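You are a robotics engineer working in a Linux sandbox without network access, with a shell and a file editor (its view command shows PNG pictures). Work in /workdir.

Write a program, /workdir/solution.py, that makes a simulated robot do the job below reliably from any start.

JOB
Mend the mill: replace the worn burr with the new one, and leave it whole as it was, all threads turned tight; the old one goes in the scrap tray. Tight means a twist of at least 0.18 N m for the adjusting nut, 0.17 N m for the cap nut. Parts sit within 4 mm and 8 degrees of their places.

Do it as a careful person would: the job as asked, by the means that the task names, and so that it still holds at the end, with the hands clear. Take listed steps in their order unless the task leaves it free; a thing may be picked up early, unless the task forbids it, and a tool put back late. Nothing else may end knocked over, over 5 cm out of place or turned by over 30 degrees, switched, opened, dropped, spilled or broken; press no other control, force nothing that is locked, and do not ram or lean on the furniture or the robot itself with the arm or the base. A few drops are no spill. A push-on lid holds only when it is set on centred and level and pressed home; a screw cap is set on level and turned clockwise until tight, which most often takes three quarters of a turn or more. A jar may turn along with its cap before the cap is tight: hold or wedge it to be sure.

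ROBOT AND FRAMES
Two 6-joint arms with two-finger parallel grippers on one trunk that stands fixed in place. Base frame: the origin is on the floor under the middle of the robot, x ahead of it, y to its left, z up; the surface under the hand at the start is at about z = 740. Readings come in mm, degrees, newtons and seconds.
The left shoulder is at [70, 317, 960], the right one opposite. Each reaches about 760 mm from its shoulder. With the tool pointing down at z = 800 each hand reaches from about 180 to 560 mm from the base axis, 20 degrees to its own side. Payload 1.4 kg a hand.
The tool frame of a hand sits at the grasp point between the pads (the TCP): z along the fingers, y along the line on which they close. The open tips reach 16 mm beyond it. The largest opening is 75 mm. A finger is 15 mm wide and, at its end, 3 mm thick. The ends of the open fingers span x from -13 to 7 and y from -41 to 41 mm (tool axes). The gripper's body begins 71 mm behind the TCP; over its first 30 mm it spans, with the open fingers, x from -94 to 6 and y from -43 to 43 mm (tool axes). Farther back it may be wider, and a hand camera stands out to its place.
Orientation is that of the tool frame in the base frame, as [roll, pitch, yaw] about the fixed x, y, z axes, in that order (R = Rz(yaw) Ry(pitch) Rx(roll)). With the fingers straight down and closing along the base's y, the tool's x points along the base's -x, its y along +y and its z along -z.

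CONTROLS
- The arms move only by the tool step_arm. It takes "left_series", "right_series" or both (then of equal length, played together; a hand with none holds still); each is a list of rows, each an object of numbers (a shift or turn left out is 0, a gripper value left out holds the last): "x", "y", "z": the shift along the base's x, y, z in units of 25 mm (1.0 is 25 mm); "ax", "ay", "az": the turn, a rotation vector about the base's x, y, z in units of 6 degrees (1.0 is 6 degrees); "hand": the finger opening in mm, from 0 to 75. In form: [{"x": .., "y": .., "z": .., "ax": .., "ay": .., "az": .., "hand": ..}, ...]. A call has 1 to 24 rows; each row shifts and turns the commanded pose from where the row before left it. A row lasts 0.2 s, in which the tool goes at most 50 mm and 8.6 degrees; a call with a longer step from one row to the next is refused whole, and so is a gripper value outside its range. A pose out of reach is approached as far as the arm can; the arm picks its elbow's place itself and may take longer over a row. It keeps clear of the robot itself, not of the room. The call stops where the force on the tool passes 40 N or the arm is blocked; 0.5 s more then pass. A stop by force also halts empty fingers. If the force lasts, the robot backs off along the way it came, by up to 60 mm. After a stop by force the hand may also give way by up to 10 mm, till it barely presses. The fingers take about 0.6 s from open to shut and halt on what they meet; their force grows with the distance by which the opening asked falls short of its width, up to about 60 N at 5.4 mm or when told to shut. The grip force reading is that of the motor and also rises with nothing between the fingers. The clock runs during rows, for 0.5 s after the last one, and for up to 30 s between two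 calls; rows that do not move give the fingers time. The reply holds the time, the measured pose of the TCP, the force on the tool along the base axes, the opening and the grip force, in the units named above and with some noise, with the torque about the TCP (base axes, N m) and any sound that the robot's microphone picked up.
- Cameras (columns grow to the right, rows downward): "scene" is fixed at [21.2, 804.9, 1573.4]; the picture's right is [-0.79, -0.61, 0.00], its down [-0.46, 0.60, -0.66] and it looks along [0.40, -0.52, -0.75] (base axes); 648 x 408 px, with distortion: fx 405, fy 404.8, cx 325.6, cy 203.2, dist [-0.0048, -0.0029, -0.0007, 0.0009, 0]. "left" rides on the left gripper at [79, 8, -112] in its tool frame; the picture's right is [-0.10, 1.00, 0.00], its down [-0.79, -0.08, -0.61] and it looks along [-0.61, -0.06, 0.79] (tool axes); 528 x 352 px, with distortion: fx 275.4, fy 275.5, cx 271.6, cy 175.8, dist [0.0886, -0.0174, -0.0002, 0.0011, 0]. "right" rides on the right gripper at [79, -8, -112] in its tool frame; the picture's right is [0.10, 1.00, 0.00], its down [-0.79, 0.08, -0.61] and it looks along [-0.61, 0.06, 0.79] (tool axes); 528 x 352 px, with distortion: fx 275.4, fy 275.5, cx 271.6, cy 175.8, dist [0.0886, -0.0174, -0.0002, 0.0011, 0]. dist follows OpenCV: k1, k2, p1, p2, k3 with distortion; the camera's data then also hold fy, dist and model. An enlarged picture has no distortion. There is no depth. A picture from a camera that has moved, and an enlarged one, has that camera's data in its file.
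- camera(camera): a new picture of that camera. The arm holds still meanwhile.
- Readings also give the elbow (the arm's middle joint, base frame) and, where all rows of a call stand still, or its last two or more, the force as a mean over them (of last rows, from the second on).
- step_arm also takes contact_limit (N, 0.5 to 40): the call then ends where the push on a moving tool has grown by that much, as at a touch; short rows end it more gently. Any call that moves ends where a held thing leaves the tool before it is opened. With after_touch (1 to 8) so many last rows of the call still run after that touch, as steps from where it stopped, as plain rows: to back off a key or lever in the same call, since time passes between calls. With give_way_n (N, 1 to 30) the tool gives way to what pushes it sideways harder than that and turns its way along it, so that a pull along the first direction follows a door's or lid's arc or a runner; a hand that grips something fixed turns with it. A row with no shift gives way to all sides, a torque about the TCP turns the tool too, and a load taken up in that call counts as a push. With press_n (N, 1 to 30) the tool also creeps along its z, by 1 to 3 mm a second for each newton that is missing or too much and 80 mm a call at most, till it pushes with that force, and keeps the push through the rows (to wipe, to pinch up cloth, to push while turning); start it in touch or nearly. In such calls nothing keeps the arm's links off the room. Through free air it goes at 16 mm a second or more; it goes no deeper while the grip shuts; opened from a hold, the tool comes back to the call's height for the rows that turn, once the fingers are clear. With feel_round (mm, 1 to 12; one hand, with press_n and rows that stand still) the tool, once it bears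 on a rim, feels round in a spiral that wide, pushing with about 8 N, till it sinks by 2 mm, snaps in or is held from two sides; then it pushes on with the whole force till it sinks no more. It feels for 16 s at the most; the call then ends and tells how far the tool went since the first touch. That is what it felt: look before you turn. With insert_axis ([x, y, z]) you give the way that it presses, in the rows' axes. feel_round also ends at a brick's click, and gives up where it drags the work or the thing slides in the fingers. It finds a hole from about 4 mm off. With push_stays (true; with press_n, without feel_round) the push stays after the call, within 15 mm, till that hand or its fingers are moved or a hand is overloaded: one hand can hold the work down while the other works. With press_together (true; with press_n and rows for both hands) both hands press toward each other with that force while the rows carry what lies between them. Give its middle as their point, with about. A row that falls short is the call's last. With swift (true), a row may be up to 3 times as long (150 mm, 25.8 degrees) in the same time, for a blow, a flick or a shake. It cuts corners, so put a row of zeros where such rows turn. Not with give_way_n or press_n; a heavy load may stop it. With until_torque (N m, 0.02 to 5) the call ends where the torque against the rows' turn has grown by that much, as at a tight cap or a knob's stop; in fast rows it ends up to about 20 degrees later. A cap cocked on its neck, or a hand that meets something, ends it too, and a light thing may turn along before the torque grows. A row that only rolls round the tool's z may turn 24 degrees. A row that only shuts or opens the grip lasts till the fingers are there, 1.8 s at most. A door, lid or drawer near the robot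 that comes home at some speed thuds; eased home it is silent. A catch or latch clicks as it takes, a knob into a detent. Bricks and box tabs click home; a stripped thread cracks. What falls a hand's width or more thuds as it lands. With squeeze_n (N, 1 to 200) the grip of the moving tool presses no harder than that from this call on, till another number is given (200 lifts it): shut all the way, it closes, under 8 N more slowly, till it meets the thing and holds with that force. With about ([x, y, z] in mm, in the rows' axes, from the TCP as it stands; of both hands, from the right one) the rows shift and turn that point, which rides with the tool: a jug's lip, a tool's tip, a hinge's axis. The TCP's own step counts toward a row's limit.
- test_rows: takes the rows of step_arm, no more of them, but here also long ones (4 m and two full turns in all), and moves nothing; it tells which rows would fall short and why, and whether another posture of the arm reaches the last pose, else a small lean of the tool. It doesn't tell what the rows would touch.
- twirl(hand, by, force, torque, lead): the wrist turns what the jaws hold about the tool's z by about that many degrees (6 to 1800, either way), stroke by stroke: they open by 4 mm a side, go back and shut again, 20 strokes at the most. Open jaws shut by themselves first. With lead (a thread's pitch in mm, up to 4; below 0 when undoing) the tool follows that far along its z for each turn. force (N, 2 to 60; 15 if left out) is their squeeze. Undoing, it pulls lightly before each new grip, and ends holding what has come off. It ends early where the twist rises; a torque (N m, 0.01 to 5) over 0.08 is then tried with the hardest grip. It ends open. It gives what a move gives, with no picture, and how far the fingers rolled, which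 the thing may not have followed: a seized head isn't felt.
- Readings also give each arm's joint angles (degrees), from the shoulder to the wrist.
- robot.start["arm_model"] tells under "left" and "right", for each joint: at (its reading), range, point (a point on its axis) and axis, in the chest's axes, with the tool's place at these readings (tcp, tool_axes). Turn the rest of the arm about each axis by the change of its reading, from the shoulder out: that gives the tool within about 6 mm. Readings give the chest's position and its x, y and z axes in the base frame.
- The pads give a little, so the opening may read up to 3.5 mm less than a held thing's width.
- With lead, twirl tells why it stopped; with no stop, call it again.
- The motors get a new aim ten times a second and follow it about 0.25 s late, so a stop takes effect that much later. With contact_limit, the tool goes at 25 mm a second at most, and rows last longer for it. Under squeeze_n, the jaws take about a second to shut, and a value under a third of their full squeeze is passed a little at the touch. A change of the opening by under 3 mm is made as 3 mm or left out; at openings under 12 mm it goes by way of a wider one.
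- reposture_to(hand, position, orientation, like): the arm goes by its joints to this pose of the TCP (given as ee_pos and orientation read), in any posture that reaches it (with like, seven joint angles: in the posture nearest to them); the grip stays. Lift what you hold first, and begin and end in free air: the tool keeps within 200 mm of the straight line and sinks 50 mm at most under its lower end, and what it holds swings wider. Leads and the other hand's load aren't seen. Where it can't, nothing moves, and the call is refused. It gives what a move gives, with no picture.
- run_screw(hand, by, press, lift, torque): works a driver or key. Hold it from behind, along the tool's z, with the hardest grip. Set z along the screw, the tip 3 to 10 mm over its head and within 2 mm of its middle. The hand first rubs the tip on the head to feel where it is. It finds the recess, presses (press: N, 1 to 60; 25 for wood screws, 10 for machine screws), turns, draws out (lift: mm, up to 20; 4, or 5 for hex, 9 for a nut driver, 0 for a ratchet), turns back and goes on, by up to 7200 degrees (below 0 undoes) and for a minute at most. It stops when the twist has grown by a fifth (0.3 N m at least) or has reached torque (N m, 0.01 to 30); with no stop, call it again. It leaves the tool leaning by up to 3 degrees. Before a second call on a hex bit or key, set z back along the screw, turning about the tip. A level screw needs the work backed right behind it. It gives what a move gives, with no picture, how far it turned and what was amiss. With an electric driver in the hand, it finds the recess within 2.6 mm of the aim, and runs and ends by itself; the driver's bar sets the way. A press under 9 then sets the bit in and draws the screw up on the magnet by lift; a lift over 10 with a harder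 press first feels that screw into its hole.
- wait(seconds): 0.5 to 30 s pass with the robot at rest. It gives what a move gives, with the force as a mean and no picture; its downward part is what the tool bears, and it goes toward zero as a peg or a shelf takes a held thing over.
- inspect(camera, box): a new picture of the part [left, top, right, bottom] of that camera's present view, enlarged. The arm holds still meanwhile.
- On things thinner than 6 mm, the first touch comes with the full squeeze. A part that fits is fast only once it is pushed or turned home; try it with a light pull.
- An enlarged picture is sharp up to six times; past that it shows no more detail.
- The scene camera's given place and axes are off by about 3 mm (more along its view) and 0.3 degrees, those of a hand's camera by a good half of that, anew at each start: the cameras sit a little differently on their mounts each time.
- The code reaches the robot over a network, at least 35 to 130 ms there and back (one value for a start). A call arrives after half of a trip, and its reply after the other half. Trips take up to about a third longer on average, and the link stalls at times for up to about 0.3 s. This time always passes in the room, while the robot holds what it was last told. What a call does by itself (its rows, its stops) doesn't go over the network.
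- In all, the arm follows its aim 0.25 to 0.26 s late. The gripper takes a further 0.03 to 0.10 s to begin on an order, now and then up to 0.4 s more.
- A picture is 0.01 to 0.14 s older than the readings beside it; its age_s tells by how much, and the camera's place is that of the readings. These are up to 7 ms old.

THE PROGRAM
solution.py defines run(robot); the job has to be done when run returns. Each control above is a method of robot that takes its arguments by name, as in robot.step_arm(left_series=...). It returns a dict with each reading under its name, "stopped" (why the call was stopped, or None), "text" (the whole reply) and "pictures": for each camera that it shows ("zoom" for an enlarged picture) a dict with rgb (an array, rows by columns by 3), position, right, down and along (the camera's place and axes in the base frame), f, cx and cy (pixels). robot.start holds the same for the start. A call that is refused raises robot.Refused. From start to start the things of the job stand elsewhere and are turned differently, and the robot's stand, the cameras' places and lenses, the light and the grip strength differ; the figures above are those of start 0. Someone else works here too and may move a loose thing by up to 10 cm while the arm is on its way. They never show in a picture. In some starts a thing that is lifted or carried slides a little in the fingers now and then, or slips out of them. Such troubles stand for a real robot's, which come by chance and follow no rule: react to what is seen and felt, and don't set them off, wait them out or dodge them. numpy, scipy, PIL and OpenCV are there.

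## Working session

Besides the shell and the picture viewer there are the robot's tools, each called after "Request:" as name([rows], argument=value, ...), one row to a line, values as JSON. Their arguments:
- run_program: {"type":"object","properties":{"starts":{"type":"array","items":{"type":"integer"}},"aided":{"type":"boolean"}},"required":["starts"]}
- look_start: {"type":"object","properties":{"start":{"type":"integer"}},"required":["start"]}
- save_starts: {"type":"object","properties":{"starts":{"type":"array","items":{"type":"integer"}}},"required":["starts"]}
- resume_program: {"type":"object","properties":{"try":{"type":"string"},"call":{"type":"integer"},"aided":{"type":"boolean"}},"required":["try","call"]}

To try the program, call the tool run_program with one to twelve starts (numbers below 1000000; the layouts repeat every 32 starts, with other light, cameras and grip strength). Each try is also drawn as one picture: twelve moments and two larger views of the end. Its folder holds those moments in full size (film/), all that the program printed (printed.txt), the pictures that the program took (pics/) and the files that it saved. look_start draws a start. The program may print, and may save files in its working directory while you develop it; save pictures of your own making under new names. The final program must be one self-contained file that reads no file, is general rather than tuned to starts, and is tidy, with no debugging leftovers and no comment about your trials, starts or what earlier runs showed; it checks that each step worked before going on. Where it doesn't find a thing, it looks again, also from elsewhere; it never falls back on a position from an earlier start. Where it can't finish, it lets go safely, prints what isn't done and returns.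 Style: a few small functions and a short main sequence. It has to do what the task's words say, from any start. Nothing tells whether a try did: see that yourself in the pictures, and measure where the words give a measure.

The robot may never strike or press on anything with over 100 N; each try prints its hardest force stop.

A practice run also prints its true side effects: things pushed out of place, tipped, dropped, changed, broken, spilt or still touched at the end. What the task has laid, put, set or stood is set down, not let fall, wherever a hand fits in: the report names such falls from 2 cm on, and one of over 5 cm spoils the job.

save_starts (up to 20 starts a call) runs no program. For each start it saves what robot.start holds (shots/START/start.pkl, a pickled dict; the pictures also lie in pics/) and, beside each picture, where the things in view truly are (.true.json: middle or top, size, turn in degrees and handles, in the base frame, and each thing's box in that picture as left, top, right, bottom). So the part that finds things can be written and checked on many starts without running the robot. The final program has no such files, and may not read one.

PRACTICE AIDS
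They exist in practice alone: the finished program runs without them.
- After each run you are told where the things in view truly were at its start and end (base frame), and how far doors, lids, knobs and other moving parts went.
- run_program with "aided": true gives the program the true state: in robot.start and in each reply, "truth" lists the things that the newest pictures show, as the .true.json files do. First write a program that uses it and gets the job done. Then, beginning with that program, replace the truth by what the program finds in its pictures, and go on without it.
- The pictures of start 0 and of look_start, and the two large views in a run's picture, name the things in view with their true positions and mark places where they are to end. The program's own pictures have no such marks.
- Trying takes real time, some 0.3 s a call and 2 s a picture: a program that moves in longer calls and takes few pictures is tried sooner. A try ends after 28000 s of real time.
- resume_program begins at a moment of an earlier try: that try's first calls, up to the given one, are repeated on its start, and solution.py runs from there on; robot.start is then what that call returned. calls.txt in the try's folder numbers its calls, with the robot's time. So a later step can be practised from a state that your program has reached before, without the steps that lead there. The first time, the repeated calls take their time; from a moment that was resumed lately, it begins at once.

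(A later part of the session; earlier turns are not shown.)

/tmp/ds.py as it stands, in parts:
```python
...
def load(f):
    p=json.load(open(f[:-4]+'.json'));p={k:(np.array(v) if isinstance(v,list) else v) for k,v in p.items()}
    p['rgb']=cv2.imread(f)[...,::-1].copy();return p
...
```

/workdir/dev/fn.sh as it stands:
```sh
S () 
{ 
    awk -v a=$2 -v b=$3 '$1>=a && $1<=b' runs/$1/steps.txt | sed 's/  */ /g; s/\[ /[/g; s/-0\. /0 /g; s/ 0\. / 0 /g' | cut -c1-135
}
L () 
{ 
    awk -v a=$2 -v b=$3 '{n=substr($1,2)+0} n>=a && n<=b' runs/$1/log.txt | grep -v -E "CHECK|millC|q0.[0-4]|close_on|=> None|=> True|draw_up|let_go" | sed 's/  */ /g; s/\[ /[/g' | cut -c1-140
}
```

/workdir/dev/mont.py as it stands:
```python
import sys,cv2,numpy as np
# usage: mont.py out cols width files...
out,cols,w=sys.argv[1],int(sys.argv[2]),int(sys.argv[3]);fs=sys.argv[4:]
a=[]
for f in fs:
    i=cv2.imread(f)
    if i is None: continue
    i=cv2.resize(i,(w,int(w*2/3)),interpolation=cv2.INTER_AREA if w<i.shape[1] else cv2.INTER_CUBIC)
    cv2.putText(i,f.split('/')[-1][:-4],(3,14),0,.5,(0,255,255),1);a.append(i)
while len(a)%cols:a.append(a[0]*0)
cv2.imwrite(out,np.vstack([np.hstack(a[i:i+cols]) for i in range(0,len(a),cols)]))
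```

```bash
cd /workdir; . dev/fn.sh; grep -n "DROP crank" runs/055_start240/log.txt; L 055_start240 290 900 | head -150
```

```text
240:#349 t469    DROP crank [411.  112.4 912.9]y-147t5
#291 t410 see cap q0.77 [-0. 0. 0. 0. 0. -0.] n 269
#291 t410 see cap q0.78 [-0.3 0.6 0.3 -0.1 -11.9 0. ] n 269
#292 t413 slide cap nut [424. 340. 740.]y7t0 -5 -30 13
#299 t419 => (-3.49, 12.96) F [-4.7 -0.1 11.3] [0.01 0.17 -0.01] w 22.8
#303 t423 see cap q0.80 [-0.2 1.2 0.1 0.1 0.3 0. ] n 304
#303 t423 ABSENT cap nut
#303 t423 shows_on_mill cap nut
#309 t427 => False
#309 t427 carry crank None
#309 t427 plan crank None
#309 t427 => (left, [3.6 -0. 18.5]y-0t15, [407.2 111.3 882.5]y-148t10, [392. 452. 740.]y-155t0, None)
#309 t427 take crank [407.2 111.3 882.5]y-148t10 [3.6 -0. 18.5]y-0t15
#309 t427 swing_crank -147.80 6
#309 t427 crank_error -147.80
#309 t427 shows_on_mill crank
#314 t431 see crank q0.94 [-0.5 0.8 0.4 0.8 1.3 -0.5] n 140
#314 t431 => -7.34
#323 t444 crank_error -147.80
#323 t444 shows_on_mill crank
#328 t447 see crank q0.94 [-1.6 0.1 -0.1 -0.3 0.7 2.5] n 140
#328 t447 => -0.31
#336 t456 see crank q0.90 [-0. -0. -0. 0.1 -0.3 -0. ] n 248
#340 t460 slide crank [408.1 111.7 883.1]y-148t0 6 10
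#342 t462 => (10.12, 0) F [-2. 0. -1.8] [0.01 -0.06 0.01] w 18.6
#342 t462 has_risen cover 10.12
#343 t462 see cover q0.90 [0.9 0.5 -0.1 -0.1 0.1 0. ] n 261
#343 t462 => False
#343 t462 slide crank [408.1 111.7 883.1]y-148t0 10 28.87
#346 t467 => (35.96, 0) F [3.4 -1.8 -1.6] [0.05 -0.02 -0.01] w 18.6
#348 t467 see crank q0.83 [0.4 -0.1 0.3 0. 1.3 0.3] n 181
#348 t467 see crank q0.83 [-0.2 -0.6 0.6 -0.4 4.7 0.7] n 181
#349 t469 DROP crank [411. 112.4 912.9]y-147t5
#350 t470 recover crank
#350 t470 empty_hand crank
#353 t473 shows_on_mill crank
#358 t477 => False
#358 t477 search crank
#364 t482 see crank2 q0.52 [-1.9 3.8 4.7 -0.1 -0. 0.2] n 143
#365 t482 see crank q0.55 [4.1 1.2 -2.4 -0. 0.1 0.1] n 137
#373 t498 see crank2 q0.61 [3.9 0.2 3. 0.1 -0. 6.4] n 150
#374 t498 see crank q0.58 [-1.5 -1.5 2. 0.1 -0. -0.1] n 146
#374 t498 see crank2 q0.56 [8.8 7.5 3.6 0.1 -0.1 0.2] n 140
#380 t516 see crank q0.54 [-1.6 0.8 -2.8 0.1 0.1 10. ] n 143
#380 t516 see crank1 q0.52 [-0.6 0. -0.7 -0. 0.1 0. ] n 149
#380 t516 see crank2 q0.54 [1.5 -0.1 -1.5 -0.1 -0.4 0. ] n 127
#381 t516 see crank q0.56 [10.7 19.8 -2.4 -0.2 0.1 -2.1] n 147
#381 t516 see crank2 q0.61 [-0.5 2.5 -3.5 -0. 0.3 -8. ] n 135
#388 t534 see crank q0.59 [-1.7 4.3 0.5 0. 0. 2.3] n 133
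#390 t534 see crank2 q0.69 [6.8 1.2 2.3 0. -0.3 7.7] n 147
#396 t553 see crank1 q0.53 [-2.2 0.5 3.7 -0. 0.2 -1.1] n 83
#396 t553 see crank2 q0.52 [-4. 1.2 -4.5 -0. 0.3 0.1] n 81
#428 t599 see crank q0.74 [-2.2 -0.3 -3.5 0. -0.3 -0. ] n 112
#429 t599 see crank q0.75 [-1.5 -0.4 4.6 -0. -0.1 0. ] n 142
#438 t627 carry crank None
#438 t627 plan crank None
#462 t648 => (right, [-1.5 0. 18.9]y180t5, [222.3 -74.1 740. ]y52t0, [296. -60. 740.]y71t0, None)
#465 t650 take crank [222.3 -74.1 740. ]y52t0 [-1.5 0. 18.9]y180t5
#469 t656 see crank q0.68 [-3.4 -0.3 5.9 -0.1 -0.1 -0.8] n 217
#477 t663 recover crank
#477 t663 empty_hand crank
#480 t667 search crank
#486 t671 see crank q0.69 [0.1 0. -0.2 -0. 0.1 -0. ] n 147
#486 t671 see crank1 q0.50 [15.9 8.7 5.1 -0.2 0. -5.6] n 143
#488 t671 see crank q0.71 [-0.6 -0.2 -0.8 0. 0.2 0.2] n 112
#494 t688 see crank q0.72 [-0.1 -0. -0.2 -0. 0.2 -0. ] n 115
#495 t688 see crank q0.71 [0.4 0.1 -0.7 -0.1 0.1 -0. ] n 147
#502 t705 see crank q0.72 [-0.2 -0. -0.4 0. -0.1 -0. ] n 113
#503 t705 see crank q0.77 [-1.3 -0.3 4.2 -0. -0.1 0. ] n 144
#512 t733 carry crank None
#512 t733 plan crank None
#527 t747 => (right, [-1.5 0. 18.9]y180t5, [223.1 -75.1 740. ]y52t0, [296. -60. 740.]y72t0, None)
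#527 t747 take crank [223.1 -75.1 740. ]y52t0 [-1.5 0. 18.9]y180t5
#531 t754 see crank q0.71 [-2.7 0.8 6.7 -0.1 -0.1 -0.8] n 215
#534 t756 see crank q0.50 [0. 0. -0. 0. -0.1 -0. ] n 262
#534 t756 recover crank
#534 t756 empty_hand crank
#537 t761 search crank
#543 t764 see crank q0.68 [-0.5 -0.1 1. -0.1 -0. 0. ] n 152
#544 t764 see crank q0.50 [0.6 -0. -1.2 -0. 0. 0.2] n 151
#545 t764 see crank q0.71 [-4. -0.4 -0.3 0.1 0.3 0.3] n 115
#551 t781 see crank q0.76 [1.1 -0. 1.3 -0.1 0.3 0.2] n 116
#552 t781 see crank q0.70 [0.6 0.2 -1.3 -0.1 0.1 -0.1] n 148
#560 t804 carry crank None
#560 t804 plan crank None
#566 t812 => (right, [3.6 -0. 18.5]y-0t15, [283.3 5.6 740. ]y-128t0, [296. -60. 740.]y-133t0, None)
#569 t814 take crank [283.3 5.6 740. ]y-128t0 [3.6 -0. 18.5]y-0t15
#573 t820 see crank q0.74 [2.2 4.8 7.3 -0.1 0.1 -0.1] n 199
#581 t827 see crank q0.55 [1.8 -0.6 7.4 0.1 -0.1 0.9] n 287
#589 t834 recover crank
#589 t834 empty_hand crank
#592 t839 search crank
#598 t842 see crank q0.81 [0.2 -1.5 4.7 -0. -0.1 -1.2] n 108
#606 t860 carry crank None
#606 t860 plan crank None
#624 t877 => (right, [1.5 -0. 18.9]y-0t5, [259.9 -21.3 740. ]y-145t0, [296. -60. 740.]y-133t0, None)
#627 t879 take crank [259.9 -21.3 740. ]y-145t0 [1.5 -0. 18.9]y-0t5
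#631 t885 see crank q0.62 [4.8 5.1 12.5 0. 0. -3.8] n 187
#638 t891 see crank q0.70 [-3.9 -0.4 -1.4 -0.1 0.3 2.1] n 243
#644 t896 recover crank
#644 t896 empty_hand crank
#647 t901 search crank
#653 t904 see crank q0.78 [3.1 1.3 6. 0. 0.1 -0.1] n 122
#654 t904 see crank q0.53 [0.2 0.3 1.4 0. 0. 0. ] n 113
#661 t923 carry crank None
#661 t923 plan crank None
#664 t928 => (right, [2.6 -0. 18.7]y-0t10, [261.6 -18.4 740. ]y-144t0, [296. -60. 740.]y-133t0, None)
#664 t928 take crank [261.6 -18.4 740. ]y-144t0 [2.6 -0. 18.7]y-0t10
#668 t934 see crank q0.67 [0.1 0. 0.2 0. -0. -0. ] n 198
#674 t939 see crank q0.56 [-0.9 -0.1 -0.9 -0.1 0.2 -0. ] n 253
#680 t944 recover crank
#680 t944 empty_hand crank
#683 t948 search crank
#689 t952 see crank q0.80 [3. -2.3 8.8 -0. 0.1 -0.9] n 121
#690 t952 see crank q0.52 [-10.9 0.9 2. 0. 0. -0.9] n 112
#691 t952 see crank q0.76 [-8.7 -1.7 2.2 -0.1 -0. -0.8] n 134
#698 t975 carry crank None
#698 t975 plan crank None
#710 t987 => (right, [2.6 -0. 18.7]y-0t10, [262.4 -20.2 740. ]y-145t0, [296. -60. 740.]y-133t0, None)
#713 t989 take crank [262.4 -20.2 740. ]y-145t0 [2.6 -0. 18.7]y-0t10
#717 t995 see crank q0.66 [0.2 0. 0.2 0. -0. -0. ] n 204
#721 t998 see crank q0.62 [-1.5 -0.1 -1.5 0. 0.1 -0.1] n 251
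#726 t1003 recover crank
#726 t1003 empty_hand crank
#729 t1008 search crank
#735 t1011 see crank q0.77 [1.2 -4.8 2.9 0. -0. -6.9] n 124
#742 t1023 see crank q0.78 [1.9 -5.6 2.6 0. -0. -7. ] n 122
#751 t1046 carry crank None
#751 t1046 plan crank None
#769 t1063 => (left, [1.5 -0. 18.9]y-0t5, [256.6 -26.6 740. ]y-163t0, [392. 452. 740.]y-155t0, None)
#769 t1063 take crank [256.6 -26.6 740. ]y-163t0 [1.5 -0. 18.9]y-0t5
#773 t1069 see crank q0.71 [-3.1 8.9 8.6 -0.1 0.1 -6.5] n 205
#784 t1078 see crank q0.67 [-2.1 1.4 2.1 0. 0.1 -0.2] n 248
#788 t1081 recover crank
#788 t1081 empty_hand crank
#791 t1086 search crank
#797 t1090 see crank q0.70 [3.2 11.5 0.2 0. -0.1 11.7] n 122
#797 t1090 see crank2 q0.59 [-0.5 0. -1.1 0. 0.1 0. ] n 149
#804 t1104 see crank q0.65 [-0.4 0.8 -1.3 0. 0. 0. ] n 132
#804 t1104 see crank2 q0.65 [11.9 5.5 9.6 0. -0.2 2.8] n 156
#811 t1117 see crank q0.60 [-1.7 18.2 -0.8 -0.2 0.3 6.1] n 140
#811 t1117 see crank2 q0.61 [3.5 2.4 0.2 -0.1 0.4 -11.8] n 148
#818 t1132 see crank2 q0.54 [-1.5 1.6 -2.6 -0.1 0.1 -0.2] n 138
#827 t1146 see crank q0.76 [0.3 0.3 0.9 -0.1 -0.1 0.1] n 124
#829 t1146 see crank q0.55 [-3.4 -0. 0.1 0. 0. 0.1] n 117
#835 t1163 see crank q0.68 [4.5 -3.9 6.7 -0.1 0. -6.6] n 127
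#835 t1163 see crank1 q0.53 [15.6 -3. 5.3 -0.1 -0.3 -0.9] n 156
#845 t1181 see crank2 q0.80 [-0.9 -0.2 -1.3 -0.1 0.2 0.1] n 108
#846 t1181 see crank q0.59 [-4.5 1.8 -2.2 -0.2 0.1 -0. ] n 87
#846 t1181 see crank2 q0.52 [-4. 1.9 -4.9 -0. 0.2 -0.3] n 66
#850 t1194 carry crank None
```

```bash
cd /workdir; R=runs/055_start240; python3 dev/mont.py /tmp/m.png 4 450 $(ls $R/v0358*crank*.jpg $R/v0429*_crank.jpg $R/v0429*_crank2.jpg $R/v0469*crank.jpg $R/v0531*crank.jpg $R/v0534*crank.jpg $R/v0573*crank.jpg $R/v0581*crank.jpg $R/v0598*_crank*.jpg $R/v0631*crank.jpg $R/v0638*crank.jpg $R/v0653*_crank*.jpg $R/v0845*crank2.jpg| head -20); . dev/fn.sh; L 055_start229 385 700 | head -70
```

```text
#389 t515 see crank q0.52 [-0.1 0. -0.1 0.7 -0.1 0. ] n 115
#389 t515 => False
#389 t515 search crank
#453 t587 see crank1 q0.54 [-2.9 18.4 0.1 -0.1 0.1 5. ] n 138
#453 t587 see crank2 q0.54 [0. -4.5 -3.8 -0. 0.4 0. ] n 140
#493 t635 see crank1 q0.56 [8.9 0.1 8.3 -0.3 -0. -0. ] n 145
#550 t688 maha 4.2
#618 t771 see crank1 q0.58 [1.9 0.3 1.8 0.1 -0.1 -0.2] n 139
#619 t771 see crank1 q0.68 [2.5 -7.4 7.3 -0. -0.4 -0. ] n 109
#619 t771 see crank2 q0.58 [4.1 -4.5 3.8 -0. -0. 0.3] n 153
#626 t788 carry crank None
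#626 t788 tip_up crank
#626 t788 plan_tipping fallen crank
#626 t788 => (left, [-1.5 0. 24.8]y180t5, [-1.5 0. 24.8]y180t5, [489.5 48.1 740. ]y-42t0, [408. 148. 740.]y1t0)
#626 t788 take fallen crank [489.5 48.1 740. ]y-42t0 [-1.5 0. 24.8]y180t5
#631 t795 recover crank
#631 t795 empty_hand fallen crank
#634 t800 search crank
```

View /tmp/m.png

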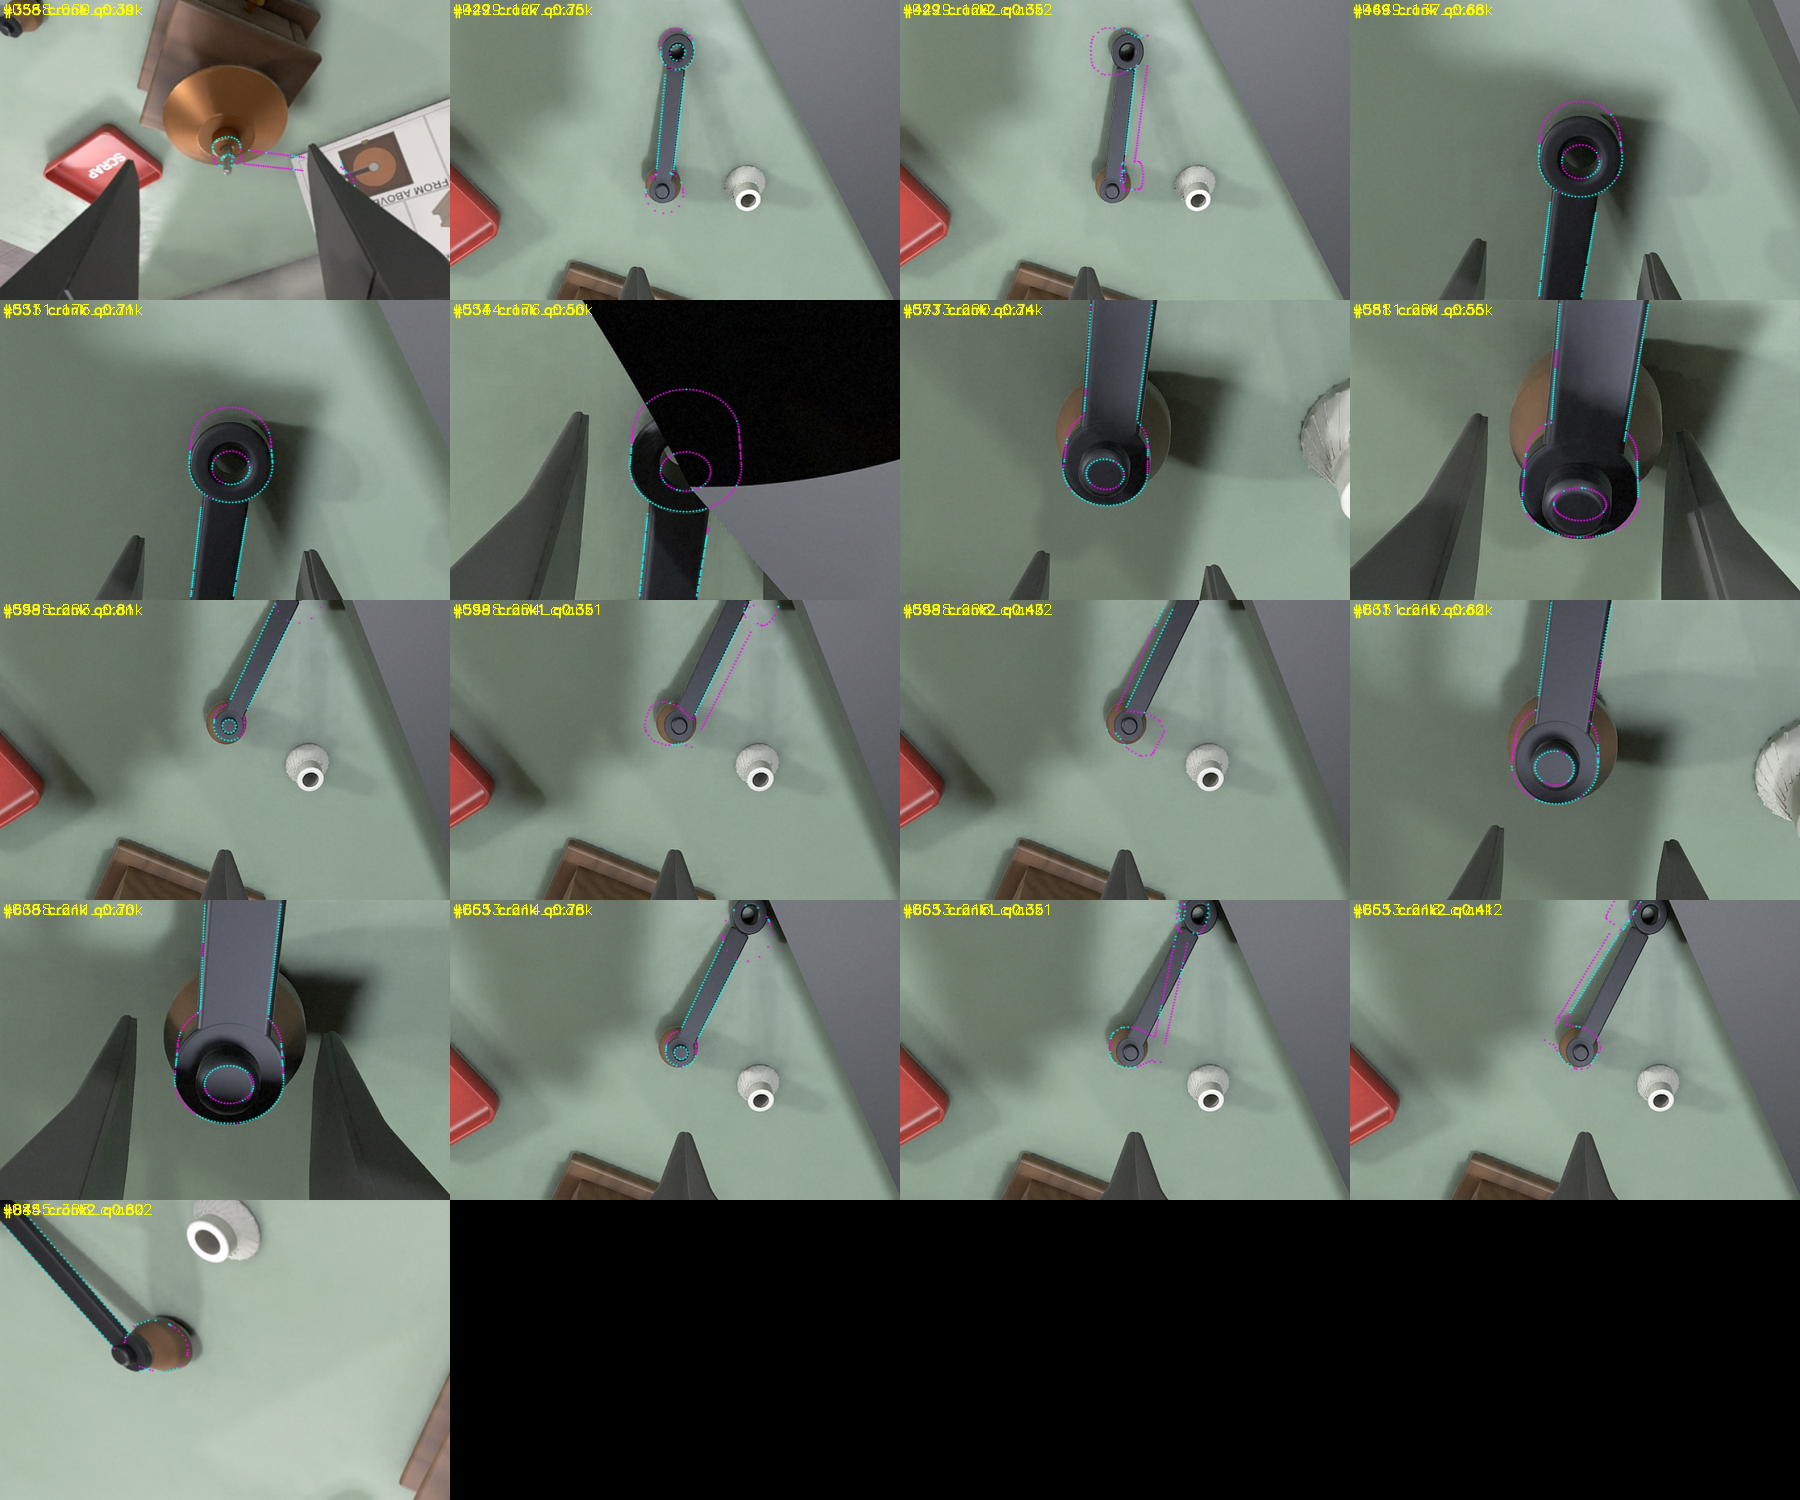

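```bash
cd /workdir; . dev/fn.sh; L 055_start216 346 660 | grep -v -E "q0\.5" | head -120; python3 - <<'E'
import pickle,sys
sys.path.insert(0,'/workdir/dev')
import core
f=open('/workdir/runs/055_start216/fits.pkl','rb');last={}
while True:
    try: x=pickle.load(f)
    except Exception: break
    tr=x[-1]
    for k in('coffee mill','scrap','crank handle'):
        if k in tr:
            c=[round(v) for v in tr[k].get('centre',tr[k].get('top',[0]))]
            if last.get(k)!=c and (k!='crank handle' or c[2]<800): print(x[2],k,c,tr[k].get('tilt'))
            last[k]=c
E
```

```text
#346 t468 see crank q0.92 [0.2 0.2 -0.2 0.2 -0.1 -0. ] n 130
#350 t474 carry crank None
#350 t474 plan crank None
#350 t474 => (left, [-4.6 0. 18.1]y180t20, [376.2 61.1 882. ]y-72t11, [360. 388. 740.]y15t0, None)
#350 t474 take crank [376.2 61.1 882. ]y-72t11 [-4.6 0. 18.1]y180t20
#350 t474 swing_crank -71.61 6
#350 t474 crank_error -71.61
#350 t474 shows_on_mill crank
#355 t480 see crank q0.91 [0.3 0.5 0.3 0.7 0.5 -1.6] n 128
#355 t480 => -0.01
#368 t494 see crank q0.96 [0. -1.3 -0. 0.6 0.1 0.3] n 250
#376 t502 slide crank [374.6 60.1 882.7]y-71t0 6 10
#379 t506 => (13.25, 0) F [0.8 -1.2 -1.1] [0.07 -0.02 0.06] w 18.5
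#379 t506 has_risen cover 13.25
#380 t506 see cover q0.87 [-0. -0. -0. -0.1 -0. 0. ] n 325
#380 t506 => False
#380 t506 slide crank [374.6 60.1 882.7]y-71t0 10 29.32
#382 t509 => (33.81, 0) F [1.1 -1. -0.5] [0.08 0.01 0.02] w 18.5
#384 t510 see crank q0.91 [0.9 -0.4 0.1 -0.1 -0.6 0.1] n 209
#384 t510 see crank q0.91 [0.9 -0.4 0.3 -0.2 -12.6 0. ] n 210
#385 t512 DROP crank [374.2 59.6 909.3]y-71t1
#386 t512 recover crank
#386 t512 empty_hand crank
#389 t516 shows_on_mill crank
#394 t519 => False
#394 t519 search crank
#430 t560 see crank2 q0.65 [1.9 2.7 -4. -0.2 0.1 0. ] n 129
#472 t624 see crank1 q0.64 [-3.7 -2.6 -1.8 -0. 0.1 7.6] n 59
#472 t624 see crank2 q0.78 [0.9 1.7 -3.5 -0.2 -0. 0.1] n 136
#479 t638 carry crank None
#479 t638 tip_up crank
#479 t638 plan_tipping fallen crank
#479 t638 recover crank
#479 t638 empty_hand fallen crank
#481 t644 search crank
#522 t686 see crank2 q0.79 [6.6 -0.6 -5.1 -0.1 -0.3 -2.2] n 126
#529 t700 carry crank None
#529 t700 tip_up crank
#529 t700 plan_tipping fallen crank
#529 t700 => (right, [-1.5 0. 24.8]y180t5, [-1.5 0. 24.8]y180t5, [450.5 -42.1 740. ]y-26t0, [408. -332. 740.]y19t0)
#532 t708 take fallen crank [450.5 -42.1 740. ]y-26t0 [-1.5 0. 24.8]y180t5
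#538 t715 see crank2 q0.67 [0. 0. -0. -0. -0.2 0. ] n 215
#550 t725 see crank2 q0.68 [0. 0. -0. 0.5 -0.3 0.2] n 216
#550 t725 see crank2 q0.70 [-3.9 -0.2 8.1 8.6 4.9 0.7] n 229
#555 t733 slide fallen crank [408. -332. 740.]y19t0 -5 -30 10
#562 t740 => (12.08, 11.00) F [-1.3 0.2 7. ] [0. 0.18 -0.01] w 24.5
#565 t744 search crank
#571 t747 see crank2 q0.80 [0. -0. -0.3 0. 0.5 -0. ] n 136
#572 t747 see crank1 q0.61 [6. -1.7 -1. 0. -0.5 -3.8] n 136
#572 t747 carry crank None
#572 t747 tip_up crank
#572 t747 plan_tipping fallen crank
#572 t747 => (right, [4.2 0. 24.1]y180t23, [-8.4 0. 21.5]y180t42, [415. -333.5 740. ]y17t0, [408. -332. 740.]y19t0)
#572 t747 take fallen crank [415. -333.5 740. ]y17t0 [4.2 0. 24.1]y180t23
#576 t762 see crank2 q0.90 [-0. 0. -0.2 0. -0.5 0. ] n 232
#580 t765 see crank2 q0.88 [-0. -0. -0. -0. -0.1 0. ] n 273
#588 t772 see crank2 q0.71 [-0. 0. 0.4 -0.2 0. -0.1] n 238
#588 t772 see crank2 q0.79 [0.2 -0.6 1.7 1.1 1.9 0.2] n 228
#593 t780 slide fallen crank [408. -332. 740.]y19t0 -5 -30 10
#600 t786 => (11.00, 10.57) F [-3. 0. 5.8] [0.22 0.13 0.13] w 24.8
#603 t790 search crank
#609 t794 see crank q0.64 [-4.7 10.9 -1. 0.1 0.1 2. ] n 125
#610 t794 see crank q1.00 [-4.6 2.4 -6.3 -0.2 -0.2 2.1] n 124
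#610 t794 carry crank None
#610 t794 plan crank None
#613 t807 => (right, [-3.6 0. 18.5]y180t15, [374.5 -256.1 740. ]y-70t0, [280. 164. 740.]y66t0, None)
#616 t810 take crank [374.5 -256.1 740. ]y-70t0 [-3.6 0. 18.5]y180t15
#620 t814 see crank q0.97 [0.1 -0. -0.1 -0.3 -0.3 -0. ] n 231
#626 t819 see crank q0.94 [-1.2 -0. 0.9 -0.3 -0.3 -0. ] n 283
#632 t825 see crank q0.94 [0.9 0.6 0.1 -0.4 -0.9 -0.3] n 203
#632 t825 see crank q0.94 [0.9 0.5 0.1 -0.4 -0.9 -0.3] n 203
#632 t825 set_down crank [280. 164. 740.]y66t0
#636 t834 see crank q0.99 [-0.1 -0. 0.1 -0. 0.7 0. ] n 214
#636 t834 see crank q0.99 [0.8 -0.3 -0.3 0.6 7. 0.1] n 212
#637 t836 slide crank [280. 164. 740.]y66t0 -5 -30 13
#643 t842 => (1.73, 16.42) F [-0.9 -1.1 2.6] [-0.11 0.07 0.02] w 18.2
#647 t845 see crank q0.95 [1.3 -0.6 -2.1 0.1 0. 0.1] n 258
#647 t845 ABSENT crank
#650 t852 shows_on_mill crank
#655 t857 => False
#655 t857 carry cover None
#655 t857 plan cover None
#655 t857 => (left, [-3.6 0. 37.5]y180t15, [375.1 60.6 850. ]y-33t0, [360. 388. 740.]y15t0, None)
#655 t857 take cover [375.1 60.6 850. ]y-33t0 [-3.6 0. 37.5]y180t15
3 coffee mill [388, 48, 822] 0
3 scrap [460, -141, 744] None
179 coffee mill [387, 48, 822] 0
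252 coffee mill [388, 48, 822] 0
393 scrap [462, -151, 744] None
393 crank handle [468, -17, 760] 84
550 crank handle [464, -19, 790] 85
569 coffee mill [387, 47, 822] 0
569 crank handle [399, -306, 753] 77
588 crank handle [400, -306, 789] 79
607 crank handle [395, -308, 760] 0
632 crank handle [390, -306, 796] 1
636 crank handle [317, 191, 792] 8
647 crank handle [320, 196, 760] 0
926 coffee mill [385, 48, 822] 0
1331 scrap [463, -150, 744] None
```

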